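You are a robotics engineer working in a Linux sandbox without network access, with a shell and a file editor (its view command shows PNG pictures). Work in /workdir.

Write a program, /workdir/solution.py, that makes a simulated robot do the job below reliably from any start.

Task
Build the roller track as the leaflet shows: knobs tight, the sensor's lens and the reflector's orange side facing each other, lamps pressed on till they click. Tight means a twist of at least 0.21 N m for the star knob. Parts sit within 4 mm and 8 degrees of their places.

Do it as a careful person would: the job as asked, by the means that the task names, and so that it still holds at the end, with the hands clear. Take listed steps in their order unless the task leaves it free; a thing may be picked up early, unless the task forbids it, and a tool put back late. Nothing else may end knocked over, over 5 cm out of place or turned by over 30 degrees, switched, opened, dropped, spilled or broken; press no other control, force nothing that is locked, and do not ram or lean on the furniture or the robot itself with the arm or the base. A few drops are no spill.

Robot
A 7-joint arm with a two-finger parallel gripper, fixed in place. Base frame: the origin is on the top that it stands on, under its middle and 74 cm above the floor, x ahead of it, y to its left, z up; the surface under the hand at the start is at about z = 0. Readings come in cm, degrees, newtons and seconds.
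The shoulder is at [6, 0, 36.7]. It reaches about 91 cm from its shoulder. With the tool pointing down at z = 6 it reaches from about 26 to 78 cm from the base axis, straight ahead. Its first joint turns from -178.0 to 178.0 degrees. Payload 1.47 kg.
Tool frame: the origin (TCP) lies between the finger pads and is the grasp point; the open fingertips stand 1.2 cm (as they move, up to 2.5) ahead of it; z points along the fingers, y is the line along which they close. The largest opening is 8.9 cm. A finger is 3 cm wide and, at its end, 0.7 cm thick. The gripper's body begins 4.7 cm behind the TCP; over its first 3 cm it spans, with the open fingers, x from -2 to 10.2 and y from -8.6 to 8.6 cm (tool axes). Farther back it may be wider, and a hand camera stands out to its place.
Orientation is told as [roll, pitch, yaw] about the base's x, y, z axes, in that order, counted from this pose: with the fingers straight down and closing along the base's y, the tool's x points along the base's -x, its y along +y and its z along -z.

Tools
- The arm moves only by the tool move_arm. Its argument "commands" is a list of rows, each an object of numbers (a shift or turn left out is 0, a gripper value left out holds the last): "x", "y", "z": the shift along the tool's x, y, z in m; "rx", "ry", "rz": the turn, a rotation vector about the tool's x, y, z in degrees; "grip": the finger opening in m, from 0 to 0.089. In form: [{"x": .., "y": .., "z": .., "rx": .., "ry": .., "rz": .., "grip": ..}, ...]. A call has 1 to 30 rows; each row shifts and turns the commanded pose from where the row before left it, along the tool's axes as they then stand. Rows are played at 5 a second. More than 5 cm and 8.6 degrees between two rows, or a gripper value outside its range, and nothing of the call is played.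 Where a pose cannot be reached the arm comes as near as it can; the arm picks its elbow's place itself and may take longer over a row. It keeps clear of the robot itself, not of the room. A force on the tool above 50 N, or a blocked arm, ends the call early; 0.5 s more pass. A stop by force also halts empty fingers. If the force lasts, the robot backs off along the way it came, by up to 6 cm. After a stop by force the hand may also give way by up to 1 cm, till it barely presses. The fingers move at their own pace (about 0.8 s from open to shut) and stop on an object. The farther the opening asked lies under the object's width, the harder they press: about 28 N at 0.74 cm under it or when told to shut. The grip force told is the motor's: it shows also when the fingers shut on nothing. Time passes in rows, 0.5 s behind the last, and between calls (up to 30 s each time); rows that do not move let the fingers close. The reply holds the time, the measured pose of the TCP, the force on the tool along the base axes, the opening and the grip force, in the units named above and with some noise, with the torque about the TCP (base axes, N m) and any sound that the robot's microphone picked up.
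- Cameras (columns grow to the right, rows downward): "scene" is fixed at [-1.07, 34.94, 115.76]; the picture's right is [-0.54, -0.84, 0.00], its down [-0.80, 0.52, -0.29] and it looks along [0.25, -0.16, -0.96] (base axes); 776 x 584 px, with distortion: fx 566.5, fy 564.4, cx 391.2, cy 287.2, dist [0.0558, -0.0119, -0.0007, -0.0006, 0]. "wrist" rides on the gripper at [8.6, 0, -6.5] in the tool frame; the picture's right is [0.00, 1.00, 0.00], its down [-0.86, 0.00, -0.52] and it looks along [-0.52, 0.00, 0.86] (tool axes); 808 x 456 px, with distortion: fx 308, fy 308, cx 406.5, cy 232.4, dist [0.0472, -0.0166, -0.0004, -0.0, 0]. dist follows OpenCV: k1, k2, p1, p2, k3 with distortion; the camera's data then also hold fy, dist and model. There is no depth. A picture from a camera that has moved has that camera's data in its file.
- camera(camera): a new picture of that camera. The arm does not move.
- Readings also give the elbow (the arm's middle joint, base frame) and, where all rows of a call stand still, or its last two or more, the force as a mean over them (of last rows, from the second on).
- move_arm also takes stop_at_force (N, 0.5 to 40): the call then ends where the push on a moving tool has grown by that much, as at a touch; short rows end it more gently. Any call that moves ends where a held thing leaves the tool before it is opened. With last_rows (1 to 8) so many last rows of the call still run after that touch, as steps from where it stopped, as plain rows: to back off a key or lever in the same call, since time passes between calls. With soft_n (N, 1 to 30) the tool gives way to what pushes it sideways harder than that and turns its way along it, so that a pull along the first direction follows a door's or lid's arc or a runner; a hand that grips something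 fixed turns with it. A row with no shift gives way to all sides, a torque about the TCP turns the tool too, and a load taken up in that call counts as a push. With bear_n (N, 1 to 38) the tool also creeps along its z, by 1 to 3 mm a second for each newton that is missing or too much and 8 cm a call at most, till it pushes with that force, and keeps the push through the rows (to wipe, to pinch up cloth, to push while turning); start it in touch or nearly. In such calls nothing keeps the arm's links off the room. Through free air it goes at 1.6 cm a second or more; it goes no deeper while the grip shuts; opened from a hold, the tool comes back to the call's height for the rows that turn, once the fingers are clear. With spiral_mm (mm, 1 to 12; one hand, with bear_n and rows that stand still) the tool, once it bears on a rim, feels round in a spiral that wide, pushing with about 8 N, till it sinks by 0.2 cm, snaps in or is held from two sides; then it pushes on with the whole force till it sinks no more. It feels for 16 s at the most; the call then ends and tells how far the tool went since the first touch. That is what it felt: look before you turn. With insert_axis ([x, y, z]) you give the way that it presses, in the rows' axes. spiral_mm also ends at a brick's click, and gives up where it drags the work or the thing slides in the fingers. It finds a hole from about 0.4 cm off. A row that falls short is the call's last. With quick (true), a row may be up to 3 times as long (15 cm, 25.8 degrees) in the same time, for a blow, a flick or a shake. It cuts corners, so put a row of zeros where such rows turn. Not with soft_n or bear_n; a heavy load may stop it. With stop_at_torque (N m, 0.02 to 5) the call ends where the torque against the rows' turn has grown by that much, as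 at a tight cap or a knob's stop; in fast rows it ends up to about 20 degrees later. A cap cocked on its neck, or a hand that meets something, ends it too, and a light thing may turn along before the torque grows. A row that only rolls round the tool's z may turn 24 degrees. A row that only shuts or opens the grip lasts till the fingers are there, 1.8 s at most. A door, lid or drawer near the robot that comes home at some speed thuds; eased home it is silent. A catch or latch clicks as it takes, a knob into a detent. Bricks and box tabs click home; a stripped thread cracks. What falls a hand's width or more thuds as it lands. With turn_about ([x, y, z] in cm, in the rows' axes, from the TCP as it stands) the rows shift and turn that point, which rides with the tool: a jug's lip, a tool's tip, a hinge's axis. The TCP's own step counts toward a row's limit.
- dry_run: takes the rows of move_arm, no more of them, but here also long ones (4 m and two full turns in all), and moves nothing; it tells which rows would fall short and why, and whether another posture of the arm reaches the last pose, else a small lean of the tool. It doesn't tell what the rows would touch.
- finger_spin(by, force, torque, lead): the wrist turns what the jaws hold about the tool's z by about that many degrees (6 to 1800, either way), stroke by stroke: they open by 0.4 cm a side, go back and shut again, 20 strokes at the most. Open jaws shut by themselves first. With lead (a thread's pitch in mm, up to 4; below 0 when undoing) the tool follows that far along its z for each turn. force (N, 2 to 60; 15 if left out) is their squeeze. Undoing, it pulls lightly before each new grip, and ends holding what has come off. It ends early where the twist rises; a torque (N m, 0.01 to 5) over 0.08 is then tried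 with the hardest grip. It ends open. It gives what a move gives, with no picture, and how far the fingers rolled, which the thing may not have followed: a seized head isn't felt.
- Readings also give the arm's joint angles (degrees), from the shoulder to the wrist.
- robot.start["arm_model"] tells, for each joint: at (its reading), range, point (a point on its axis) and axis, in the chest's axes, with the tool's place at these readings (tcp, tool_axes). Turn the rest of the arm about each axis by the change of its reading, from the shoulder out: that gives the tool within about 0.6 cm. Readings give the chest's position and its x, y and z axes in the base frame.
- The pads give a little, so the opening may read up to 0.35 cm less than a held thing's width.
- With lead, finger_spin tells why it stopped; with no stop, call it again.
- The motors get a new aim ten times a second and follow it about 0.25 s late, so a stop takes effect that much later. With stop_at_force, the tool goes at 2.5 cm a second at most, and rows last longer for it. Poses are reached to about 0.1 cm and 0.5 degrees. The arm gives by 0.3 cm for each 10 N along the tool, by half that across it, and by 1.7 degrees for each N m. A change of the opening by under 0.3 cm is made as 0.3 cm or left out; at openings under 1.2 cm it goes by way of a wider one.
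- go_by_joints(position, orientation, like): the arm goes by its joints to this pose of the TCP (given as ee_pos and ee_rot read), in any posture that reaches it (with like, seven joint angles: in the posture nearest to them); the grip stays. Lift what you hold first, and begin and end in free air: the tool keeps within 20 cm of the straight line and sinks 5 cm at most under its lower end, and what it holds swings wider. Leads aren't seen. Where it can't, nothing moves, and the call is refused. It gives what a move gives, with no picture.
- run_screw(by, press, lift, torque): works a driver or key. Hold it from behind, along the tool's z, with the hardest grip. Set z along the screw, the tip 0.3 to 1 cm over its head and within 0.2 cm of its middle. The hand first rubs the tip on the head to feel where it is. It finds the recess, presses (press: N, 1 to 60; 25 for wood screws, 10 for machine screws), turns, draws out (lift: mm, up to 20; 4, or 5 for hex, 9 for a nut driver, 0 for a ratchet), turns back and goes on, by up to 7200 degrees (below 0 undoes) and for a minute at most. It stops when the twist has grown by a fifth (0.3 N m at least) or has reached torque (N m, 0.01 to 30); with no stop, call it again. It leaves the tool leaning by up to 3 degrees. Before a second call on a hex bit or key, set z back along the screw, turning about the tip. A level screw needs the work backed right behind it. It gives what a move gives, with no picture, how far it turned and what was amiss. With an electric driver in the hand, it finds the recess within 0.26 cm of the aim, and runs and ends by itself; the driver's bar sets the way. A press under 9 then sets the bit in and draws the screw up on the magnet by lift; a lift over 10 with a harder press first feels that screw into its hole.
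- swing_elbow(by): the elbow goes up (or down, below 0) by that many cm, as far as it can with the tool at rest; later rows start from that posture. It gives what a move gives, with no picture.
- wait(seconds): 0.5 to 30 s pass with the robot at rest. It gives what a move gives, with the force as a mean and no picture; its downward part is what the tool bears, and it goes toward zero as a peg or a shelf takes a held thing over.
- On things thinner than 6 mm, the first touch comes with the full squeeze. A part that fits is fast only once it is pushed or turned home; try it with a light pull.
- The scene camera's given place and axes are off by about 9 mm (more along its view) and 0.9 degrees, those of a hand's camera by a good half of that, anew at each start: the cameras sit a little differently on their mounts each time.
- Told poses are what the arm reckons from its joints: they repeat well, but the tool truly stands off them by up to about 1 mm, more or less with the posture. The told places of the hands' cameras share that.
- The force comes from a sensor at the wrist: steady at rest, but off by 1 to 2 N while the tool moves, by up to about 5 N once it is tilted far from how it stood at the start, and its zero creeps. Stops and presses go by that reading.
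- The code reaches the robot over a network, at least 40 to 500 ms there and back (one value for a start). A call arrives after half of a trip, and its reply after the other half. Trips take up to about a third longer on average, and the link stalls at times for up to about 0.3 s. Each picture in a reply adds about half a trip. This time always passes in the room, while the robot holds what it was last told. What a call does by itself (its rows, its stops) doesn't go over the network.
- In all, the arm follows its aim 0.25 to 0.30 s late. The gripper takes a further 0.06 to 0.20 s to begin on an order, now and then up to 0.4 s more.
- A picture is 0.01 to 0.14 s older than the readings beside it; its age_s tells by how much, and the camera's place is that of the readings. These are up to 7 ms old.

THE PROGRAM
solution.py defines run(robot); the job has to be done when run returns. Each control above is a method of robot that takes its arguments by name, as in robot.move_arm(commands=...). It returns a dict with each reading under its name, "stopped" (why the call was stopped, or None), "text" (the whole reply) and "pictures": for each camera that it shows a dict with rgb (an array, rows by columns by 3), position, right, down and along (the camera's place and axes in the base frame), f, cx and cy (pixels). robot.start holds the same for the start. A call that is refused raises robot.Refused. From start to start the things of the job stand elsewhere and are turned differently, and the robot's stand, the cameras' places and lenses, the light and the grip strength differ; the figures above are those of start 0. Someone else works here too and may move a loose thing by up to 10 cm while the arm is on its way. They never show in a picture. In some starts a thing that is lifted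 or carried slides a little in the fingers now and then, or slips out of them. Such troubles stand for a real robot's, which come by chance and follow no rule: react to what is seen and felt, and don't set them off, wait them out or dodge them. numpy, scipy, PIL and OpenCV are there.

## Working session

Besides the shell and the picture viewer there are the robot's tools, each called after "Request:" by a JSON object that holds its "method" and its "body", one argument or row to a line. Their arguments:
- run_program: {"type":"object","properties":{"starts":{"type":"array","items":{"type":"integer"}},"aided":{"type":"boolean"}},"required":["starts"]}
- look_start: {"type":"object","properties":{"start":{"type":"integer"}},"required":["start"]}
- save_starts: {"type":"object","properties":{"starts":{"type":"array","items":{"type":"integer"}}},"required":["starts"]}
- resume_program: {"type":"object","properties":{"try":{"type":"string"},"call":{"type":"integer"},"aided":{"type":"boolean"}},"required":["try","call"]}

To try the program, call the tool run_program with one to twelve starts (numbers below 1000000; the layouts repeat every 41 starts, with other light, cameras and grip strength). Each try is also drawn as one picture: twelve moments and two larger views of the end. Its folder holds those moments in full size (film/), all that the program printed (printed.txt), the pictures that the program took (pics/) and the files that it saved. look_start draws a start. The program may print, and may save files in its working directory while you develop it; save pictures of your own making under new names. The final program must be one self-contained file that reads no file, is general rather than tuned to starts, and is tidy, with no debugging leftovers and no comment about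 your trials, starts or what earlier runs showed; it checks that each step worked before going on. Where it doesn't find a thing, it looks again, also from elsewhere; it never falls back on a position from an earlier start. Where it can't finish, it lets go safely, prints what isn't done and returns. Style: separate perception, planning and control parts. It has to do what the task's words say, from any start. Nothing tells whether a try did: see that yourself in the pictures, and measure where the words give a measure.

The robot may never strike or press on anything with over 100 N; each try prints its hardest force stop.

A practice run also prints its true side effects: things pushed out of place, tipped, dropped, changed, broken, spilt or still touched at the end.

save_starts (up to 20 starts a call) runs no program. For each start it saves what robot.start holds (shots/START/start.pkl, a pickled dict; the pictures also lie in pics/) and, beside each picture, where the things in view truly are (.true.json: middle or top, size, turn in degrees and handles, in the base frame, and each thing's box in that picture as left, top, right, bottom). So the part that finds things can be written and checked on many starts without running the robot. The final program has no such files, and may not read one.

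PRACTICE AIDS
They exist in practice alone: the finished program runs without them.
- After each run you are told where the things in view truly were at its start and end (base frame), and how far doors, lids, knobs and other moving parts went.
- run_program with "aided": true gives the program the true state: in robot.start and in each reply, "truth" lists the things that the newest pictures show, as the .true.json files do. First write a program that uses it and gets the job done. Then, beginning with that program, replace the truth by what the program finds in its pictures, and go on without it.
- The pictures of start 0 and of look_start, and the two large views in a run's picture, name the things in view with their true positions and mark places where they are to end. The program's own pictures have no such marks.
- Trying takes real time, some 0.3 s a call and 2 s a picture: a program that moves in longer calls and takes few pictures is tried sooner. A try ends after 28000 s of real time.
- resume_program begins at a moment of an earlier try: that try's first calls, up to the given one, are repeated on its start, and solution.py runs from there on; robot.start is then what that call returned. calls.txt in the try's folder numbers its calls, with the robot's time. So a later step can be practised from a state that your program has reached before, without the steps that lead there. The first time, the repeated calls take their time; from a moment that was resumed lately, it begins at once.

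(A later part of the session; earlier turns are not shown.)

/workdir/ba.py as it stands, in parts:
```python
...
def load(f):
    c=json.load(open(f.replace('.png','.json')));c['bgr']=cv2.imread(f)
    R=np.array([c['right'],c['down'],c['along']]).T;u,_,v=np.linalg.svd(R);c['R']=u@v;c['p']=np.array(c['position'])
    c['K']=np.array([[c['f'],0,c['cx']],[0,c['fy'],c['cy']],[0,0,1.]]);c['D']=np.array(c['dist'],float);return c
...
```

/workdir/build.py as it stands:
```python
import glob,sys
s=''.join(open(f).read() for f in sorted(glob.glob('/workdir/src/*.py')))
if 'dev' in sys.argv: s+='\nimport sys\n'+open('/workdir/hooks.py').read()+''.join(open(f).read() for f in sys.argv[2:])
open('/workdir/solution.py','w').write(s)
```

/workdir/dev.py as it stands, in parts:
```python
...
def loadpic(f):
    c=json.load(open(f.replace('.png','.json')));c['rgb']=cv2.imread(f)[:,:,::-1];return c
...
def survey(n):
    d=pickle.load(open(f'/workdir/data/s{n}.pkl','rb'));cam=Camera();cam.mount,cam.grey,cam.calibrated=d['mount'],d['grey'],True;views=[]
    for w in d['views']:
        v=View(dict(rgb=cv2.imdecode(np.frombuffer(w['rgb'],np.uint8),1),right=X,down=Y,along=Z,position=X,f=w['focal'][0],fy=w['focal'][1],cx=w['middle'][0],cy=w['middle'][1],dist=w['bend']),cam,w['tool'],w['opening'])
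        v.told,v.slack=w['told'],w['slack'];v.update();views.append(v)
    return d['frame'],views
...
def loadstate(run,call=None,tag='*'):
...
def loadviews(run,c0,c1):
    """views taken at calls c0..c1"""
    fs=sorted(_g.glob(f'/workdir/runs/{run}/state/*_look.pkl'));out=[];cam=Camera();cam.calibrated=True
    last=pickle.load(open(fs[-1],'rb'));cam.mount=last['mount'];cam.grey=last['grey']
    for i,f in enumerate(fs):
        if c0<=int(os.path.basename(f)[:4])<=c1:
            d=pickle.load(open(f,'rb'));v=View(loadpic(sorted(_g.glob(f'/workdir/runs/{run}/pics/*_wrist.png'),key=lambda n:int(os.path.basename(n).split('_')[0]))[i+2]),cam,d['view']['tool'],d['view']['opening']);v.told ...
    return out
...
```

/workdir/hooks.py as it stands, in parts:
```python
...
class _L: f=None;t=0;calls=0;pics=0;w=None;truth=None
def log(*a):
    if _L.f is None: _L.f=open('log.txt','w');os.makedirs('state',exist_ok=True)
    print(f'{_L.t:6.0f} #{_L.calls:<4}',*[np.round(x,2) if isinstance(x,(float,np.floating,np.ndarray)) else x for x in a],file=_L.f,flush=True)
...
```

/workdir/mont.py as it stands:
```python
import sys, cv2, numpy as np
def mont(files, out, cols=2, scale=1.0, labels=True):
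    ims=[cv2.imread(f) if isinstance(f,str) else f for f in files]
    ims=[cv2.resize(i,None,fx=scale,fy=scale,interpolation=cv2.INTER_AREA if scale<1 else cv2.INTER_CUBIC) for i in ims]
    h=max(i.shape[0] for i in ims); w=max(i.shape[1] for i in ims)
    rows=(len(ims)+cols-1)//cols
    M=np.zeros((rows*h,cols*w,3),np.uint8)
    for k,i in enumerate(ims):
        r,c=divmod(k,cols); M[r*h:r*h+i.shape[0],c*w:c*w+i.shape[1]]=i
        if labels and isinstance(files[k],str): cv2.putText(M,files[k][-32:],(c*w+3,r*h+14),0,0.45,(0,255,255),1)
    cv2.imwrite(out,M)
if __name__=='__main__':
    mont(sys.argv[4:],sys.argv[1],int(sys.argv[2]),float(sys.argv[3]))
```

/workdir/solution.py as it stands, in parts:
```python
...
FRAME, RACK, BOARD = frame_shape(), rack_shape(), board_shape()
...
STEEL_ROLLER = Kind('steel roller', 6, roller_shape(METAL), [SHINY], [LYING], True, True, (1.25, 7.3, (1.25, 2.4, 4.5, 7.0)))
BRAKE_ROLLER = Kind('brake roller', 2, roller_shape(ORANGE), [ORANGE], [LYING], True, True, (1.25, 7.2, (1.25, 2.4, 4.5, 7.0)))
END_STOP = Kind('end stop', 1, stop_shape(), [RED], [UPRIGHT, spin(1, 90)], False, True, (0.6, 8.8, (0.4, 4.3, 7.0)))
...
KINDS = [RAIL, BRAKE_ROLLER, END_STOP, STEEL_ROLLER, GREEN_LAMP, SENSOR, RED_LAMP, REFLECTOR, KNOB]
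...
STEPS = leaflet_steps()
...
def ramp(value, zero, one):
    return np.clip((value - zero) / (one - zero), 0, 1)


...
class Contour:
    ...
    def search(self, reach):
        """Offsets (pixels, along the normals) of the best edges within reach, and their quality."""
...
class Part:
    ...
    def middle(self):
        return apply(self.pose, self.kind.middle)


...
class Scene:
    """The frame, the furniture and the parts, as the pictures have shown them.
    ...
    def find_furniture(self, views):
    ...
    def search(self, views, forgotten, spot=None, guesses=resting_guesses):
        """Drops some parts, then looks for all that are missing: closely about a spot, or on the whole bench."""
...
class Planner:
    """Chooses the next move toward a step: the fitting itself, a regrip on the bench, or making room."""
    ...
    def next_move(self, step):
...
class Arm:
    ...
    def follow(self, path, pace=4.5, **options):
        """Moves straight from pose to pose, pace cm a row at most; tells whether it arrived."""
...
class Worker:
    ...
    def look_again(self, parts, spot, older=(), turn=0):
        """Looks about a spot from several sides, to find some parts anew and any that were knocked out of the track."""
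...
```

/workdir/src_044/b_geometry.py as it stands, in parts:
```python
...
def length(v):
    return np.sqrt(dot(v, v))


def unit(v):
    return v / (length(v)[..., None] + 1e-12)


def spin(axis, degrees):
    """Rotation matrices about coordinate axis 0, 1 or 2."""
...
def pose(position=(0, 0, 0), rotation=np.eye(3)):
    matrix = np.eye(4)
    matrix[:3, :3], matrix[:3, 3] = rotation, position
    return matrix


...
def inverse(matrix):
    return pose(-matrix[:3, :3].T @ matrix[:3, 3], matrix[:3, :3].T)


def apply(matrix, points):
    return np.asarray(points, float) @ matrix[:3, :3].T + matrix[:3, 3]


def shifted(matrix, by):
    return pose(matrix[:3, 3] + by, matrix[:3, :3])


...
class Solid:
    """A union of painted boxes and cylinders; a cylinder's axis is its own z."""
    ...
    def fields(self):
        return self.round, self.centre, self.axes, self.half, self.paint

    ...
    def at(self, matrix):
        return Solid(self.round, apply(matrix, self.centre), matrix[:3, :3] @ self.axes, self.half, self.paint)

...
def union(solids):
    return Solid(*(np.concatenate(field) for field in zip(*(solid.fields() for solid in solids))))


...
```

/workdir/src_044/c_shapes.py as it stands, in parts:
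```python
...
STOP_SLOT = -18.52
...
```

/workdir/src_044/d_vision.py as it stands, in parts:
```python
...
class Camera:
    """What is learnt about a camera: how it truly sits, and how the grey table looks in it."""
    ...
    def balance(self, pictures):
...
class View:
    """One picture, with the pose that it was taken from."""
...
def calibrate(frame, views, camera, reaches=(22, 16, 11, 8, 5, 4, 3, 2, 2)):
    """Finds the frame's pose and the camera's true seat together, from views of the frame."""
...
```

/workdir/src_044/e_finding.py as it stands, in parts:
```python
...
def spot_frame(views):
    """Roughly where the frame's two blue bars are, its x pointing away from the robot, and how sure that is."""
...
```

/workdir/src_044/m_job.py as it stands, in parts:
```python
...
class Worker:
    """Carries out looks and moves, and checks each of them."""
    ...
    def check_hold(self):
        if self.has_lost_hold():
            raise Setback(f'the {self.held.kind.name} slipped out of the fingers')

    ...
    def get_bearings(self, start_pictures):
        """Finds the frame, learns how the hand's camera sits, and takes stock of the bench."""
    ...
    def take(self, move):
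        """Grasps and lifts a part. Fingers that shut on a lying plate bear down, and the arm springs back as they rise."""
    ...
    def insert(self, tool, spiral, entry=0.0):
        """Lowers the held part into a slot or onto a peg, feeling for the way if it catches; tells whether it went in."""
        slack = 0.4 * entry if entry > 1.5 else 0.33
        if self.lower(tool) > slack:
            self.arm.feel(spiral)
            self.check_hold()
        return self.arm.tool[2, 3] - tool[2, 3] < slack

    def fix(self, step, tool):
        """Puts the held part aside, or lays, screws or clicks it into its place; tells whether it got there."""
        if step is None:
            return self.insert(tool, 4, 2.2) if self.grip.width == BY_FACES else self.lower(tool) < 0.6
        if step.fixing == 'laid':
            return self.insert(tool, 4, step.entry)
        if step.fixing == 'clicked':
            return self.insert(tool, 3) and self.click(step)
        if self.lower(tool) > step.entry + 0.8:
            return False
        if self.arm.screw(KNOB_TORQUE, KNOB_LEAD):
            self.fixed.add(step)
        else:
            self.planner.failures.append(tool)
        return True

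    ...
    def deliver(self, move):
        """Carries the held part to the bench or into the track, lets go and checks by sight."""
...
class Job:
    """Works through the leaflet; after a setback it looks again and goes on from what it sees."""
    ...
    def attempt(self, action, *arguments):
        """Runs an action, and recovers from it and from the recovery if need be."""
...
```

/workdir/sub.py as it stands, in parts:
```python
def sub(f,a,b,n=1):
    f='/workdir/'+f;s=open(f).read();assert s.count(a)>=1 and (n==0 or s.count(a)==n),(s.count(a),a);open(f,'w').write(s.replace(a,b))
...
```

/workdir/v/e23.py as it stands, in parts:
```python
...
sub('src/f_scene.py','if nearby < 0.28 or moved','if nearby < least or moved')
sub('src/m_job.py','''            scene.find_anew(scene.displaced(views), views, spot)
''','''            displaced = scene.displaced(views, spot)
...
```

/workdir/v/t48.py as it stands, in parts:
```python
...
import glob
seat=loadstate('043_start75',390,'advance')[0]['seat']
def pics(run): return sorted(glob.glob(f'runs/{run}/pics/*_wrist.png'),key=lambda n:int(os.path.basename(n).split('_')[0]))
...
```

```bash
cd /workdir && cat > v/t50.py <<'E'
from dev import *
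import glob
seat=loadstate('043_start75',390,'advance')[0]['seat']
def pics(run): return sorted(glob.glob(f'runs/{run}/pics/*_wrist.png'),key=lambda n:int(os.path.basename(n).split('_')[0]))
def mk(f,cam):
    v=View(loadpic(f),cam,opening=8.87);v.tool=v.told@inverse(seat);return v
run='044_start222'
fs=pics(run);cam=Camera();vs=[mk(f,cam) for f in fs[2:18]];cam.balance([v.rgb for v in vs[:12]])
frame,_=spot_frame(vs[:12]);frame,s=calibrate(frame,vs,cam);print(frame[:3,3],s,cam.mount)
pickle.dump((frame,cam.mount,cam.grey),open('v/c222.pkl','wb'))
P=apply(frame,(0,STOP_SLOT,6.5));hits=[]
for i,f in enumerate(fs):
    c=json.load(open(f.replace('.png','.json')));e,a=np.array(c['position']),unit(np.array(c['along']));d=P-e
    if i>18 and length(np.cross(a,d))<0.8 and min(abs(d@a-k) for k in (25,32,40))<0.8: hits.append(i)
print([os.path.basename(fs[i])[:3] for i in hits])
sel=list(range(hits[0]-5,hits[0]+19))
ims=[]
for i in sel:
    im=cv2.convertScaleAbs(cv2.imread(fs[i]),alpha=1.4);im=cv2.resize(im[:,154:654],(320,292));cv2.putText(im,os.path.basename(fs[i])[:4],(5,20),0,.6,(0,255,0),2);ims.append(im)
cv2.imwrite('v/b.png',np.vstack([np.hstack(ims[i:i+6]) for i in range(0,24,6)]))
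E
./py v/t50.py; awk '$1>=275 && $1<=400' runs/044_start222/calls.txt | awk '{printf "%s:%s ",$1,substr($4,1,4)}'
```

```text
[32.5   8.95  0.  ] 0.8345667673050355 [[ 1.    0.   -0.    0.49]
 [-0.    1.   -0.    0.6 ]
 [ 0.    0.    1.    0.82]
 [ 0.    0.    0.    1.  ]]
['311', '313', '315', '320', '351', '355', '357', '359', '382', '385', '387', '389', '413', '416', '418', '420', '443', '446', '448', '450', '475', '478', '480', '482', '534', '537', '539', '541', '565', '568', '570', '572', '596', '599', '601', '603', '626', '629', '631', '633', '657', '660', '662', '664', '687', '690', '692', '694', '718', '721', '723', '725', '758', '760', '762', '764', '786', '789', '791', '793', '817', '820', '822', '824', '847', '850', '852', '854', '878', '881', '883', '885', '908', '911', '913', '915', '939', '942', '944', '946', '969', '972', '974', '976']
275:go_b 276:go_b 277:go_b 278:go_b 279:came 280:move 281:go_b 282:go_b 283:go_b 284:came 285:move 286:move 287:move 288:go_b 289:go_b 290:go_b 291:go_b 292:go_b 293:go_b 294:came 295:move 296:came 297:move 298:came 299:move 300:move 301:move 302:move 303:move 304:came 305:move 306:go_b 307:go_b 308:came 309:go_b 310:go_b 311:came 312:go_b 313:came 314:go_b 315:came 316:move 317:go_b 318:came 319:move 320:move 321:move 322:go_b 323:go_b 324:came 325:move 326:came 327:move 328:came 329:move 330:move 331:move 332:move 333:came 334:move 335:go_b 336:go_b 337:came 338:go_b 339:go_b 340:came 341:go_b 342:came 343:go_b 344:came 345:move 346:go_b 347:came 348:move 349:move 350:move 351:go_b 352:go_b 353:came 354:move 355:came 356:move 357:came 358:move 359:move 360:move 361:move 362:came 363:move 364:go_b 365:go_b 366:came 367:go_b 368:go_b 369:came 370:go_b 371:came 372:go_b 373:came 374:move 375:go_b 376:came 377:move 378:move 379:move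 380:go_b 381:go_b 382:came 383:move 384:came 385:move 386:came 387:move 388:move 389:move 390:move 391:came 392:move 393:go_b 394:go_b 395:came 396:go_b 397:go_b 398:came 399:go_b 400:came 
```

View /workdir/v/b.png

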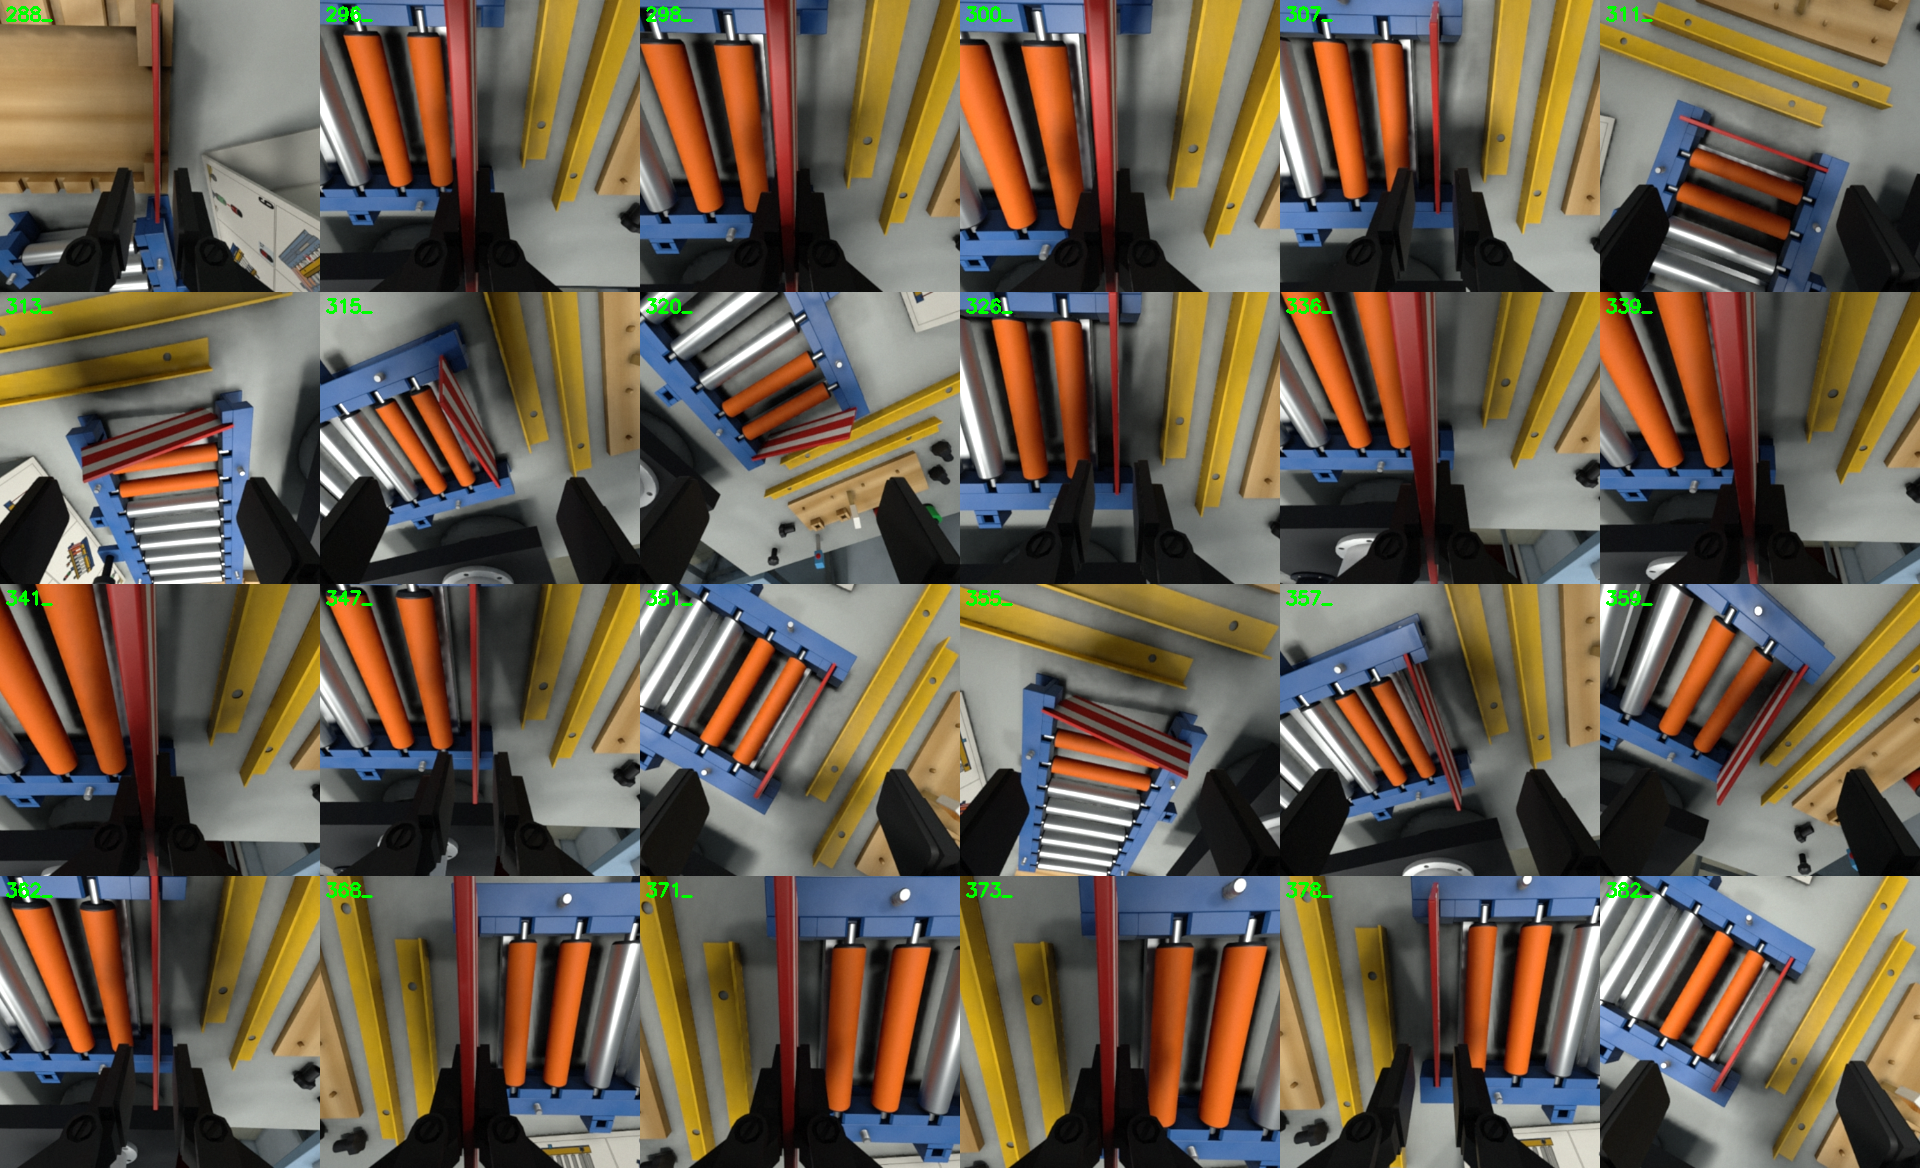

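```bash
cd /workdir && cat > v/e24.py <<'E'
from sub import *
sub('src/m_job.py','''    def fix(self, step, tool):
''','''    def weave_in(self, tool, entry):
        """Sinks the end stop slowly past the mouths of its slots, swaying it along and across them.

        If one end catches, the thin plate swings in the fingers before it bears; the sway frees that end in time.
        """
        rounds = np.arange(121) / 30
        lengthwise = 0.35 * np.sin(2 * np.pi * rounds) * ramp(rounds, 3.3, 2.7)
        across = 0.15 * np.sin(8 * np.pi * rounds)
        heights = entry + np.interp(rounds, (0, 3, 4), (0.3, -0.6, -1.8))
        sways = np.c_[lengthwise, across, heights] @ self.scene.frame[:3, :3].T
        self.arm.follow([shifted(tool, sways[0])], 0.3, stop_at_force=7)
        self.arm.follow([shifted(tool, sway) for sway in sways[1:]], stop_at_force=12)
        self.check_hold()

    def fix(self, step, tool):
''')
sub('src/m_job.py','''        if step.fixing == 'laid':
            return self.insert(tool, 4, step.entry)
''','''        if step.kind is END_STOP:
            self.weave_in(tool, step.entry)
        if step.fixing == 'laid':
            return self.insert(tool, 4, step.entry)
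''')
E
PYTHONPATH=.:$PYTHONPATH python3 v/e24.py; grep -n "def between" -A10 src/b_geometry.py
cat > probes/weave.py <<'E'

_CASES=[(1,0,0,0),(0,0.4,0,0),(1,0,0,0),(0,-0.4,0,0),(1,0,0,0),(1,0.35,0,0),(1,-0.35,0.1,0),(1,0.15,-0.12,0.6)]
_E=[None];_fx=Worker.fix;_wv=Worker.weave_in
def _fix(s,step,tool):
    if step and step.kind is END_STOP and _E[0]:
        w,ex,ey,yaw=_E[0];tool=shifted(pose(tool[:3,3],spin(2,yaw)@tool[:3,:3]),s.scene.frame[:3,:3]@(ex,ey,0))
        s.arm.follow([shifted(tool,Z*(step.entry+0.8))],0.6,stop_at_force=10)
    return _fx(s,step,tool)
def _weave(s,tool,entry):
    if _E[0][0]: _wv(s,tool,entry);log('  woven',s.arm.tool[:3,3]-tool[:3,3],s.arm.force,s.arm.reply['moment'],s.arm.stopped)
Worker.fix=_fix;Worker.weave_in=_weave
def _build(s):
    w=s.worker;Worker.take_stock=lambda w,views:(w.scene.find_furniture(views),w.scene.search(views,[]))
    w.get_bearings(s.start_pictures);sc=w.scene
    sc.parts=[p for p in sc.parts if p.kind not in(STEEL_ROLLER,BRAKE_ROLLER)]
    for st in STEPS[:8]:
        p=Part(st.kind,sc.frame@st.place,1);p.step=st;sc.parts.append(p)
    for p in sc.parts: p.clear=True
    st=STEPS[8];t0=_time.time()
    for case in _CASES:
        if _time.time()-t0>400: break
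        _E[0]=case;log('CASE',case)
        part=next((p for p in sc.parts if p.kind is END_STOP),None)
        if not part: break
        part.step=None
        def go():
            m=w.planner.next_move(st);w.take(m);w.deliver(m)
        s.attempt(go)
        c=[t['centre'] for t in _L.truth or [] if 'stop' in t['name']]
        log('RESULT',case,c);print(case,c)
        if not c or abs(c[0][0]-32.5)>0.25 or c[0][2]>6.55: s.attempt(s.inspect,st)
Job.build=_build
Job.finish=lambda s:None
E
python3 build.py dev probes/weave.py && python3 -c "import ast;ast.parse(open('solution.py').read())"
```

```text
76:def between(a, b, shift=1.0, angle=5.0):
77-    """Poses on the straight way from a (left out) to b, at most shift and angle apart."""
78-    step = difference(a, b)
79-    far, turn = apart(a, b)
80-    count = int(max(1, np.ceil(far / shift), np.ceil(turn / angle)))
81-    return [nudged(a, step * (i + 1) / count) for i in range(count)]
82-
83-
84-def angle_between(a, b):
85-    return np.degrees(np.arccos(np.clip(unit(a) @ unit(b), -1, 1)))
86-
```

Request:
{"method": "resume_program", "body": {
  "try": "044_start222",
  "call": 279,
  "aided": true
}}

```text
start 222: the program crashed; ended at 595 s after 1 calls; force stops 0; side effects: none; picture: runs/045_start222/film.png
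truly, at the start (base frame, cm): steel roller middle [2.5, 44.3, 1.2], turned 90.0 degrees; steel roller middle [16.8, 46.5, 2.4], turned -9.0 degrees; steel roller middle [25.1, 45.1, 2.4], turned -9.0 degrees; steel roller middle [59.5, 48.1, 1.2], turned -159.0 degrees; steel roller middle [37.5, 43.2, 2.4], turned -9.0 degrees; steel roller middle [41.7, 42.5, 2.4], turned -9.0 degrees; brake roller middle [20.9, 45.8, 2.4], turned -9.0 degrees; brake roller middle [33.4, 43.8, 2.4], turned -9.0 degrees; end stop middle [45.0, 42.0, 4.3], turned -9.0 degrees; guide rail middle [43.5, -17.0, 1.2], turned 0.0 degrees; guide rail middle [35.5, -22.9, 1.2], turned 0.0 degrees; reflector middle [33.6, -30.2, 5.2], turned -105.0 degrees; star knob middle [32.3, -10.8, 1.5], turned 10.0 degrees; star knob middle [51.9, -35.0, 1.5], turned 19.0 degrees; star knob middle [53.6, -29.0, 1.5], turned -75.0 degrees; signal lamp middle [47.3, -45.6, 2.1], turned 23.0 degrees
truly, at the end (base frame, cm): steel roller middle [32.5, 8.4, 5.3], turned 90.0 degrees; steel roller middle [32.5, 13.0, 5.3], turned -90.0 degrees; steel roller middle [32.6, 17.6, 5.3], turned -90.0 degrees; steel roller middle [32.7, 3.8, 5.3], turned 90.0 degrees; steel roller middle [32.6, 26.8, 5.3], turned -90.0 degrees; steel roller middle [32.6, 22.2, 5.3], turned -90.0 degrees; brake roller middle [32.5, -5.4, 5.3], turned -90.0 degrees; brake roller middle [32.5, -0.8, 5.3], turned -90.0 degrees; end stop middle [32.9, -9.6, 6.5], turned -90.0 degrees; guide rail middle [43.5, -17.0, 1.2], turned 0.0 degrees; guide rail middle [35.5, -22.9, 1.2], turned 0.0 degrees; parcel sensor middle [19.5, -42.2, 4.0], turned 165.0 degrees; reflector middle [33.6, -30.2, 5.2], turned -105.0 degrees;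 star knob middle [5.5, -42.1, 2.0], turned 161.0 degrees; star knob middle [51.9, -35.0, 1.5], turned 19.0 degrees; star knob middle [53.6, -29.0, 1.5], turned -75.0 degrees
Stopped: 'scene'.
Traceback (most recent call last):
  File "solution.py", line 2862, in run
    log('END frame',_L.w.scene.frame[:3,3],heading(_L.w.scene.frame[:3,0]))
                    ^^^^^^^^^^^^^^^^
AttributeError: 'NoneType' object has no attribute 'frame'
```

```bash
cd /workdir && python3 - <<'E'
s=open('probes/weave.py').read()
s=s.replace("_CASES=[(1,0,0,0),(0,0.4,0,0),(1,0,0,0),(0,-0.4,0,0),(1,0,0,0),(1,0.35,0,0),(1,-0.35,0.1,0),(1,0.15,-0.12,0.6)]","_CASES=[(1,0,0,0),(1,0.35,0,0),(0,-0.4,0,0),(1,0,0,0),(1,-0.35,0.1,0),(1,0.15,-0.12,0.6),(1,0,0,0)]")
s=s.replace("    w.get_bearings(s.start_pictures);sc=w.scene","    t0=_time.time();w.get_bearings(w.arm.robot.camera(camera='scene')['pictures']);sc=w.scene;log('real',_time.time()-t0)")
s=s.replace("st=STEPS[8];t0=_time.time()","st=STEPS[8];p=next((p for p in sc.parts if p.kind is END_STOP),None)\n    sc.parts=[q for q in sc.parts if q is not p];p=Part(END_STOP,sc.frame@st.place,1);sc.parts.append(p);w.look_again([p],p.middle())")
s=s.replace("_time.time()-t0>400","_time.time()-t0>430").replace("log('CASE',case)","log('CASE',case,_time.time()-t0)")
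open('probes/weave.py','w').write(s)
E
tail -26 probes/weave.py; python3 build.py dev probes/weave.py && python3 -c "import ast;ast.parse(open('solution.py').read())"
```

```text
def _weave(s,tool,entry):
    if _E[0][0]: _wv(s,tool,entry);log('  woven',s.arm.tool[:3,3]-tool[:3,3],s.arm.force,s.arm.reply['moment'],s.arm.stopped)
Worker.fix=_fix;Worker.weave_in=_weave
def _build(s):
    w=s.worker;Worker.take_stock=lambda w,views:(w.scene.find_furniture(views),w.scene.search(views,[]))
    t0=_time.time();w.get_bearings(w.arm.robot.camera(camera='scene')['pictures']);sc=w.scene;log('real',_time.time()-t0)
    sc.parts=[p for p in sc.parts if p.kind not in(STEEL_ROLLER,BRAKE_ROLLER)]
    for st in STEPS[:8]:
        p=Part(st.kind,sc.frame@st.place,1);p.step=st;sc.parts.append(p)
    for p in sc.parts: p.clear=True
    st=STEPS[8];p=next((p for p in sc.parts if p.kind is END_STOP),None)
    sc.parts=[q for q in sc.parts if q is not p];p=Part(END_STOP,sc.frame@st.place,1);sc.parts.append(p);w.look_again([p],p.middle())
    for case in _CASES:
        if _time.time()-t0>430: break
        _E[0]=case;log('CASE',case,_time.time()-t0)
        part=next((p for p in sc.parts if p.kind is END_STOP),None)
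        if not part: break
        part.step=None
        def go():
            m=w.planner.next_move(st);w.take(m);w.deliver(m)
        s.attempt(go)
        c=[t['centre'] for t in _L.truth or [] if 'stop' in t['name']]
        log('RESULT',case,c);print(case,c)
        if not c or abs(c[0][0]-32.5)>0.25 or c[0][2]>6.55: s.attempt(s.inspect,st)
Job.build=_build
Job.finish=lambda s:None
```

Request:
{"method": "resume_program", "body": {
  "try": "044_start222",
  "call": 279,
  "aided": true
}}

```text
start 222: the program ran to its end; ended at 696 s after 53 calls; force stops 0; side effects: none; picture: runs/046_start222/film.png
truly, at the start (base frame, cm): steel roller middle [2.5, 44.3, 1.2], turned 90.0 degrees; steel roller middle [16.8, 46.5, 2.4], turned -9.0 degrees; steel roller middle [25.1, 45.1, 2.4], turned -9.0 degrees; steel roller middle [59.5, 48.1, 1.2], turned -159.0 degrees; steel roller middle [37.5, 43.2, 2.4], turned -9.0 degrees; steel roller middle [41.7, 42.5, 2.4], turned -9.0 degrees; brake roller middle [20.9, 45.8, 2.4], turned -9.0 degrees; brake roller middle [33.4, 43.8, 2.4], turned -9.0 degrees; end stop middle [45.0, 42.0, 4.3], turned -9.0 degrees; guide rail middle [43.5, -17.0, 1.2], turned 0.0 degrees; guide rail middle [35.5, -22.9, 1.2], turned 0.0 degrees; reflector middle [33.6, -30.2, 5.2], turned -105.0 degrees; star knob middle [32.3, -10.8, 1.5], turned 10.0 degrees; star knob middle [51.9, -35.0, 1.5], turned 19.0 degrees; star knob middle [53.6, -29.0, 1.5], turned -75.0 degrees; signal lamp middle [47.3, -45.6, 2.1], turned 23.0 degrees
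truly, at the end (base frame, cm): steel roller middle [32.5, 8.4, 5.3], turned 90.0 degrees; steel roller middle [32.5, 13.0, 5.3], turned -90.0 degrees; steel roller middle [32.6, 17.6, 5.3], turned -90.0 degrees; steel roller middle [32.7, 3.8, 5.3], turned 90.0 degrees; steel roller middle [32.6, 26.8, 5.3], turned -90.0 degrees; steel roller middle [32.6, 22.2, 5.3], turned -90.0 degrees; brake roller middle [32.5, -5.4, 5.3], turned -90.0 degrees; brake roller middle [32.5, -0.8, 5.3], turned -90.0 degrees; end stop middle [32.9, -9.6, 6.5], turned -90.0 degrees; guide rail middle [43.5, -17.0, 1.2], turned 0.0 degrees; guide rail middle [35.5, -22.9, 1.2], turned 0.0 degrees; parcel sensor middle [19.5, -42.2, 4.0], turned 165.0 degrees; reflector middle [33.6, -30.2, 5.2], turned -105.0 degrees; star knob middle [5.5, -42.1, 2.0], turned 161.0 degrees; star knob middle [51.9, -35.0, 1.5], turned 19.0 degrees; star knob middle [53.6, -29.0, 1.5], turned -75.0 degrees
```

```bash
cd /workdir; cut -c1-420 runs/046_start222/log.txt | grep -v "  frame "; cat runs/046_start222/printed.txt; cat > v/t51.py <<'E'
from dev import *
run='046_start222'
fs=sorted(_g.glob(f'runs/{run}/state/*_look.pkl'));print([os.path.basename(f)[:4] for f in fs])
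d,sc=loadstate(run,None,'look');print(sc.frame[:3,3],d['mount'][:3,3])
ps=sorted(_g.glob(f'runs/{run}/pics/*_wrist.png'),key=lambda n:int(os.path.basename(n).split('_')[0]));print([os.path.basename(p)[:4] for p in ps][-24:])
cv2.imwrite('v/b.png',np.vstack([np.hstack([cv2.resize(cv2.imread(p),(606,342)) for p in ps[-6:][i:i+3]]) for i in (0,3)]))
E
./py v/t51.py
```

```text
     0 #0    start
   645 #40     search 16 views cpu 30.71 [('guide rail', [3.0, -34.3, 1.2], 0.99, 0.61), ('guide rail', [10.9, -28.5, 1.7], 0.97, 0.72), ('brake roller', [0.0, -12.1, 5.4], 0.0, 0.85), ('brake roller', [0.0, -16.7, 5.4], 0.0, 0.76), ('steel roller', [0.1, 15.6, 5.3], -0.0, 0.76), ('steel roller', [0.1, 6.4, 5.2], 0.0, 0.78), ('steel roller', [0.0, -2.9, 5.3], 0.0, 0.68), ('steel roller', [0.4, -2.8, 1.3], 0.0, 0.55),
   645 #40   real 112.35
   645 #40    look_again ['end stop'] [  0.   -18.52   6.5 ]
   695 #53     search 4 views cpu 2.55 [] MISSING ['end stop']
   695 #53     search 4 views cpu 14.51 [] MISSING ['end stop']
   695 #53   CASE (1, 0, 0, 0) 172.61
   695 #53   END frame [32.48 11.21 -0.  ] 0.07Traceback (most recent call last):
  File "/workdir/v/t51.py", line 3, in <module>
    fs=sorted(_g.glob(f'runs/{run}/state/*_look.pkl'));print([os.path.basename(f)[:4] for f in fs])
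              ^^
NameError: name '_g' is not defined
```

View /workdir/v/b.png

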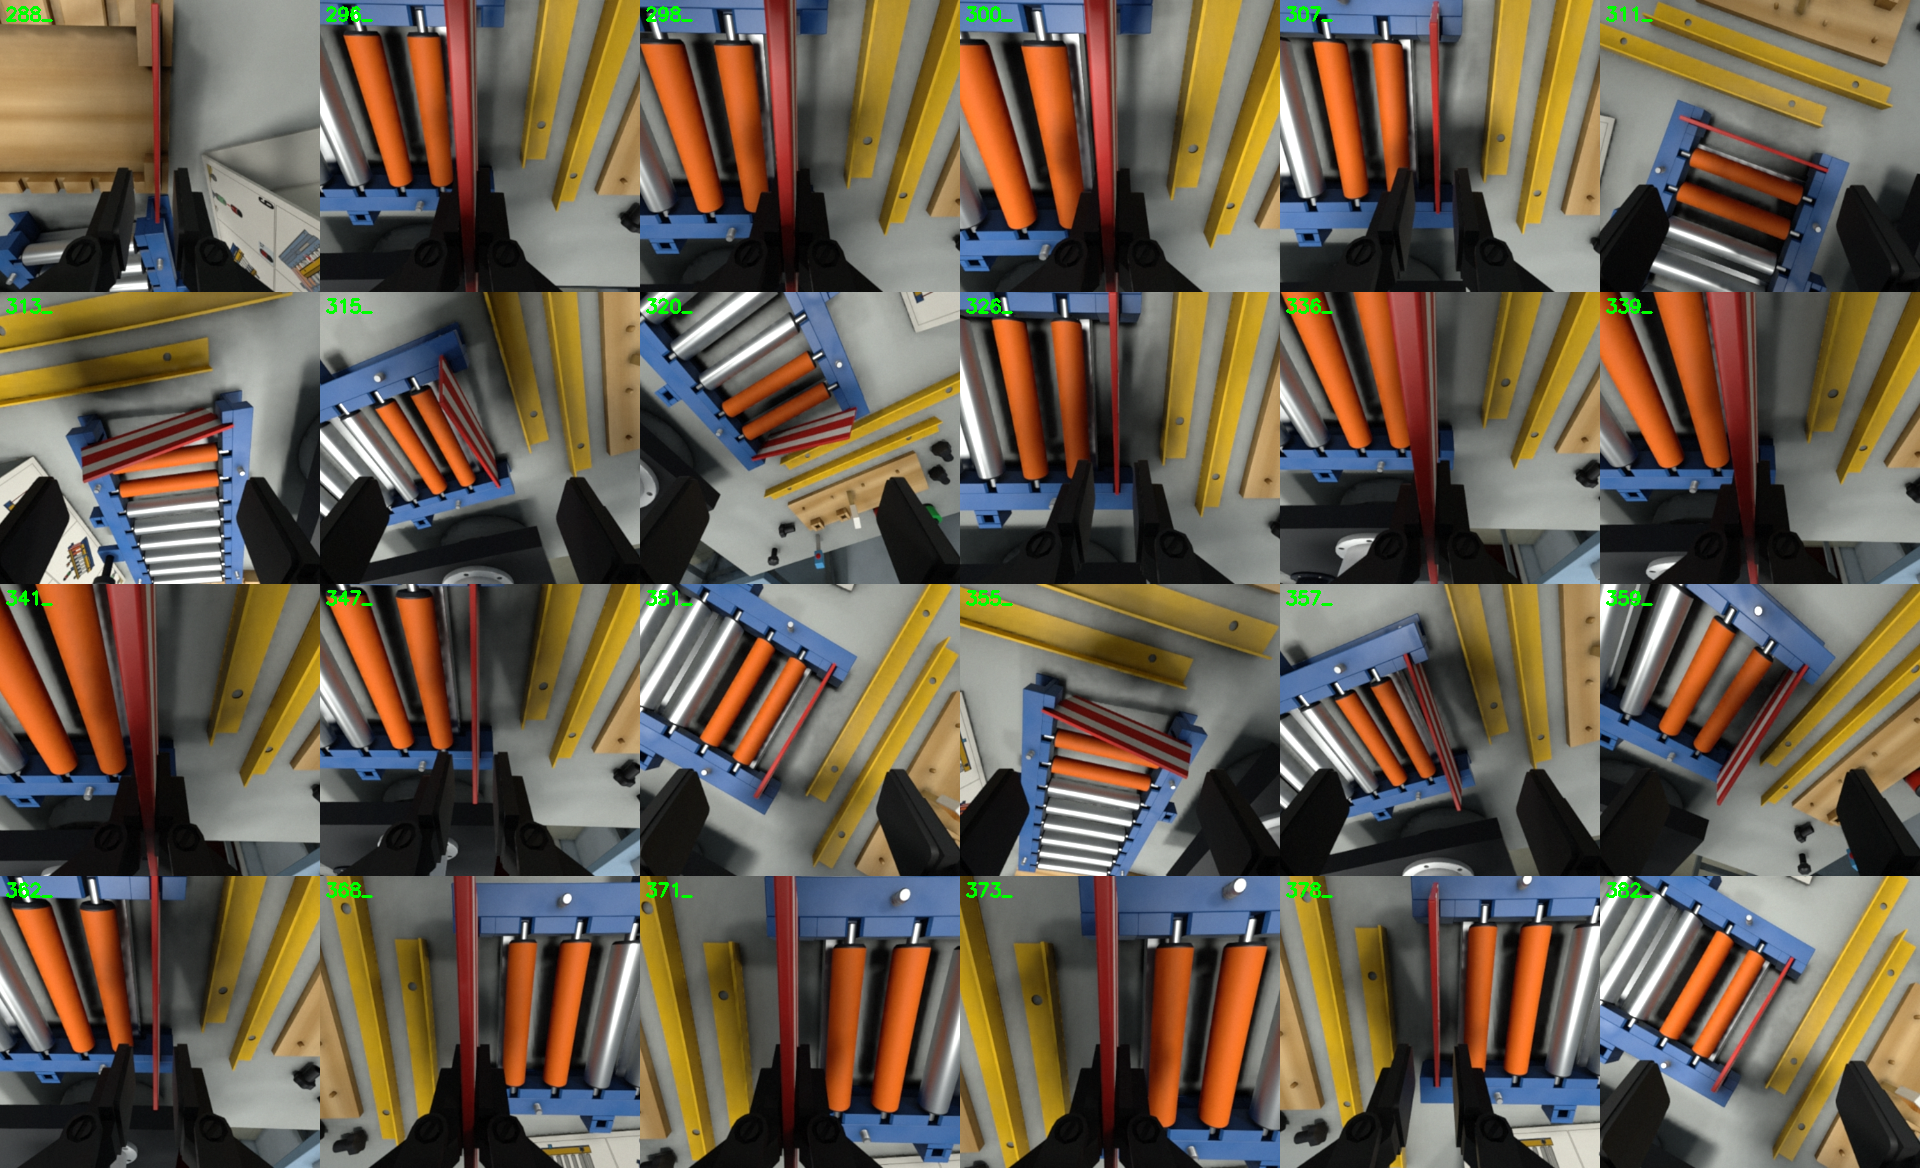

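```bash
cd /workdir && cat > v/mkweave.py <<'E'
from dev import *
import base64
frame,mount,grey=pickle.load(open('v/c222.pkl','rb'))
d,sc=loadstate('046_start222',None,'look')
n=len(FRAME)
furn=union([FRAME.at(frame),sc.furniture[n:]]);back=union([FRAME.at(frame),sc.backdrop[n:]])
parts=[(p.kind.name,p.pose.tolist()) for p in sc.parts if p.kind not in(STEEL_ROLLER,BRAKE_ROLLER,END_STOP) and abs(apply(inverse(frame),p.middle())[1])>24]
print(parts and [(a,np.round(np.array(P)[:3,3],1).tolist()) for a,P in parts],sc.rack[:3,3],d['mount'][:3,3],mount[:3,3])
blob=base64.b64encode(pickle.dumps((frame,mount,grey,furn.fields(),back.fields(),sc.rack,parts))).decode()
s=open('probes/weave.py').read()
i=s.index('def _build');j=s.index('    for case in _CASES')
s=s[:i]+f'''import base64
def _build(s):
    w=s.worker;t0=_time.time();cam=w.arm.camera
    frame,cam.mount,cam.grey,fu,ba,rack,parts=pickle.loads(base64.b64decode("{blob}"));cam.calibrated=True
    sc=w.scene=Scene(frame);w.planner=Planner(sc);sc.furniture,sc.backdrop,sc.rack=Solid(*fu),Solid(*ba),rack
    for a,P in parts:
        p=Part(next(k for k in KINDS if k.name==a),np.array(P),1);p.trusted=True;sc.parts.append(p)
    for st in STEPS[:8]:
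        p=Part(st.kind,sc.frame@st.place,1);p.step=st;sc.parts.append(p)
    Scene.missing=lambda sc,kind:(kind is END_STOP)*(1-sum(p.kind is kind for p in sc.parts))
    st=STEPS[8];p=Part(END_STOP,sc.frame@st.place,1);sc.parts.append(p);w.look_again([p],p.middle())
'''+s[j:]
open('probes/weave2.py','w').write(s)
E
./py v/mkweave.py && python3 build.py dev probes/weave2.py && python3 -c "import ast;ast.parse(open('solution.py').read())"; grep -n "def fields" -B2 -A4 src/b_geometry.py; grep -n "__getitem__" -A3 src/b_geometry.py
```

```text
[('guide rail', [35.5, -23.5, 0.0]), ('guide rail', [43.4, -17.5, 0.4]), ('green lamp', [47.4, -45.6, 0.0]), ('sensor', [19.6, -42.2, 0.0]), ('red lamp', [38.0, -40.4, 0.0]), ('reflector', [33.6, -30.3, 1.2]), ('star knob', [52.6, -36.9, 1.5]), ('star knob', [54.2, -30.9, 1.5]), ('star knob', [16.6, -34.8, 1.5]), ('star knob', [5.5, -42.1, -0.0])] [28.38 44.38 -0.01] [0.48 0.63 0.8 ] [0.49 0.6  0.82]
106-        self.round, self.centre, self.axes, self.half, self.paint = round_, centre, axes, half, paint
107-
108:    def fields(self):
109-        return self.round, self.centre, self.axes, self.half, self.paint
110-
111-    def __len__(self):
112-        return len(self.round)
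117:    def __getitem__(self, which):
118-        return Solid(*(field[which] for field in self.fields()))
119-
120-    def at(self, matrix):
```

Request:
{"method": "resume_program", "body": {
  "try": "044_start222",
  "call": 279,
  "aided": true
}}

```text
start 222: the program ran to its end; ended at 934 s after 149 calls; force stops 0; side effects: none; picture: runs/047_start222/film.png
truly, at the start (base frame, cm): steel roller middle [2.5, 44.3, 1.2], turned 90.0 degrees; steel roller middle [16.8, 46.5, 2.4], turned -9.0 degrees; steel roller middle [25.1, 45.1, 2.4], turned -9.0 degrees; steel roller middle [59.5, 48.1, 1.2], turned -159.0 degrees; steel roller middle [37.5, 43.2, 2.4], turned -9.0 degrees; steel roller middle [41.7, 42.5, 2.4], turned -9.0 degrees; brake roller middle [20.9, 45.8, 2.4], turned -9.0 degrees; brake roller middle [33.4, 43.8, 2.4], turned -9.0 degrees; end stop middle [45.0, 42.0, 4.3], turned -9.0 degrees; guide rail middle [43.5, -17.0, 1.2], turned 0.0 degrees; guide rail middle [35.5, -22.9, 1.2], turned 0.0 degrees; reflector middle [33.6, -30.2, 5.2], turned -105.0 degrees; star knob middle [32.3, -10.8, 1.5], turned 10.0 degrees; star knob middle [51.9, -35.0, 1.5], turned 19.0 degrees; star knob middle [53.6, -29.0, 1.5], turned -75.0 degrees; signal lamp middle [47.3, -45.6, 2.1], turned 23.0 degrees
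truly, at the end (base frame, cm): steel roller middle [32.5, 8.4, 5.3], turned 90.0 degrees; steel roller middle [32.5, 13.0, 5.3], turned -90.0 degrees; steel roller middle [32.6, 17.6, 5.3], turned -90.0 degrees; steel roller middle [32.7, 3.8, 5.3], turned 90.0 degrees; steel roller middle [32.6, 26.8, 5.3], turned -90.0 degrees; steel roller middle [32.6, 22.2, 5.3], turned -90.0 degrees; brake roller middle [32.5, -5.4, 5.3], turned -90.0 degrees; brake roller middle [32.5, -0.8, 5.3], turned -90.0 degrees; end stop middle [32.3, -9.6, 8.1], turned 90.0 degrees; guide rail middle [43.5, -17.0, 1.2], turned 0.0 degrees; guide rail middle [35.5, -22.9, 1.2], turned 0.0 degrees; parcel sensor middle [19.5, -42.2, 4.0], turned 165.0 degrees; reflector middle [33.6, -30.2, 5.2], turned -105.0 degrees; star knob middle [5.5, -42.1, 2.0], turned 161.0 degrees; star knob middle [51.9, -35.0, 1.5], turned 19.0 degrees; star knob middle [53.6, -29.0, 1.5], turned -75.0 degrees
Looking again: the arm did not get through.
(1, 0, 0, 0) [[32.9, -9.6, 6.5]]
(1, 0.35, 0, 0) [[32.9, -9.5, 6.5]]
Looking again: the end stop is not seen in its place.
Looking again: the end stop is caught.
(0, -0.4, 0, 0) [[32.9, -9.5, 6.5]]
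(1, 0, 0, 0) [[32.3, -9.6, 8.1]]
Looking again: the end stop is not seen in its place.
```

```bash
cd /workdir; cut -c1-220 runs/047_start222/log.txt | grep -v "  frame \|held score"
```

```text
     0 #0    start
     0 #1     look_again ['end stop'] [ -0.   -18.52   6.5 ]
   614 #14     search 4 views cpu 4.21 [] MISSING ['end stop']
   614 #14     search 4 views cpu 12.49 [('end stop', [0.4, -18.6, 6.6], -0.93, 0.76)]  []
   614 #14   CASE (1, 0, 0, 0) 43.19
   614 #14    MOVE end stop at [  0.4 -18.6   6.6] -> end stop lean 10,12 cost 0.0,1.1,0.4 op 2.2,2.2 ways 2
   650 #22      REFUSED go_by_joints it found no way there; nothing moved [-140.   42.  111.  158.  -56.   43.   17.] [-159.   44.  119.  172.  -59.   38.   14.] [ 31. -10.  17.]
   653 #23      REFUSED go_by_joints it found no way there; nothing moved [-152.   47.  114.  169.  -62.   43.   18.] [-159.   44.  119.  172.  -59.   38.   14.] [ 31. -10.  17.]
   655 #24      REFUSED go_by_joints it found no way there; nothing moved [-152.   47.  114.  169.  -62.   43.   18.] [-159.   44.  119.  172.  -59.   38.   14.] [ 31. -10.  17.]
   656 #25      REFUSED go_by_joints it found no way there; nothing moved [-152.   47.  114.  169.  -62.   43.   18.] [-159.   44.  119.  172.  -59.   38.   14.] [ 31. -10.  17.]
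   682 #35      REFUSED go_by_joints it found no way there; nothing moved [-139.   42.  111.  158.  -55.   43.   17.] [-159.   44.  119.  172.  -59.   38.   14.] [ 31. -10.  17.]
   686 #36      REFUSED go_by_joints it found no way there; nothing moved [-151.   47.  113.  168.  -62.   43.   18.] [-159.   44.  119.  172.  -59.   38.   14.] [ 31. -10.  17.]
   687 #37      REFUSED go_by_joints it found no way there; nothing moved [-151.   47.  113.  168.  -62.   43.   18.] [-159.   44.  119.  172.  -59.   38.   14.] [ 31. -10.  17.]
   689 #38      REFUSED go_by_joints it found no way there; nothing moved [-151.   47.  113.  168.  -62.   43.   18.] [-159.   44.  119.  172.  -59.   38.   14.] [ 31. -10.  17.]
   690 #39   SETBACK the arm did not get through  []
   690 #39   RESULT (1, 0, 0, 0) [[32.9, -9.6, 6.5]]
   690 #39   CASE (1, 0.35, 0, 0) 118.62
   690 #39    MOVE end stop at [  0.4 -18.6   6.6] -> end stop lean 10,12 cost 1.2,2.2,0.3 op 2.2,2.2 ways 2
   701 #46     refit approach end stop score 0.81 moved [0.41 1.61] err [-0.43 -0.    0.06]
   708 #48     grasped w 0.4
   751 #62     woven [-0.13 -0.02  1.59] [-2.9 -1.3  4.8] [-0.04, -0.19, -0.05] None
   754 #63         move_arm {'stop_at_force': 7} [  3.37 -18.45   9.22] w 0.4 F [-2.2, -2.2, 1.7] stopped in row 7: the force on the tool changed by as much as was asked; the commanded pos [] [] 
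   754 #63     lowered, above 0.9
   760 #66     refit as_left end stop score 0.48 moved [0.1  0.57] err [-0.31 -0.14  0.01]
   760 #66   RESULT (1, 0.35, 0, 0) [[32.9, -9.5, 6.5]]
   760 #66    look_again [] [  0.07 -18.59   6.5 ]
   781 #79     DISPLACED ['end stop']
   781 #79     search 4 views cpu 3.29 [] MISSING ['end stop']
   781 #79     search 4 views cpu 11.02 [('end stop', [0.4, -18.5, 6.6], -0.93, 0.77)]  []
   781 #79   CASE (0, -0.4, 0, 0) 268.69
   781 #79    MOVE end stop at [  0.4 -18.5   6.6] -> end stop lean 10,12 cost 1.2,2.2,0.3 op 2.2,2.2 ways 2
   802 #82     refit approach end stop score 0.74 moved [0.38 1.64] err [-0.4   0.    0.06]
   809 #84     grasped w 0.4
   810 #85         move_arm {'stop_at_force': 15} [  2.66 -18.55   9.49] w 0.4 F [-4.7, 1.0, 9.5] stopped in row 1: the force on the tool changed by as much as was asked; the commanded pos [] [] 
   811 #86         move_arm {'stop_at_force': 8} [  2.64 -18.56   9.51] w 0.4 F [1.1, -0.3, 0.3] stopped in row 1: the force on the tool changed by as much as was asked; the commanded pos [] [] 
   813 #87   SETBACK the end stop is caught  [('end stop', array([ -0.1, -18.5,   6.6]))]
   817 #88    look_again ['end stop'] [ -0.06 -18.53   6.61]
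   838 #101    search 4 views cpu 0.96 [('end stop', [0.3, -18.5, 6.5], 0.93, 0.74)]  []
   838 #101  RESULT (0, -0.4, 0, 0) [[32.9, -9.5, 6.5]]
   838 #101  CASE (1, 0, 0, 0) 328.92
   838 #101   MOVE end stop at [  0.3 -18.5   6.5] -> end stop lean 34,12 cost 1.3,4.2,0.6 op 2.2,2.2 ways 2
   848 #105    refit approach end stop score 0.37 moved [0.34 0.77] err [-0.39 -0.05  0.05]
   855 #107    grasped w 0.4
   904 #124    woven [ 0.01 -0.04  1.4 ] [ 0.6  0.2 -1.5] [-0.01, 0.15, 0.01] None
   906 #125        move_arm {'stop_at_force': 7} [ -3.29 -18.47   9.74] w 0.4 F [-0.6, -0.1, 2.2] stopped in row 4: the force on the tool changed by as much as was asked; the commanded pos [] [] 
   906 #125    lowered, above 1.27
   912 #128    refit as_left end stop score 0.81 moved [0.   1.17] err [ 0.22  0.03 -1.59]
   912 #128  RESULT (1, 0, 0, 0) [[32.3, -9.6, 8.1]]
   912 #128   look_again [] [  0.   -18.52   6.5 ]
   933 #141    DISPLACED ['end stop']
   933 #141    search 4 views cpu 2.82 [] MISSING ['end stop']
   933 #141    search 4 views cpu 10.39 [('end stop', [-0.2, -18.5, 8.1], 0.98, 0.69)]  []
   933 #141  END frame [32.5   8.95  0.  ] 0.08
```

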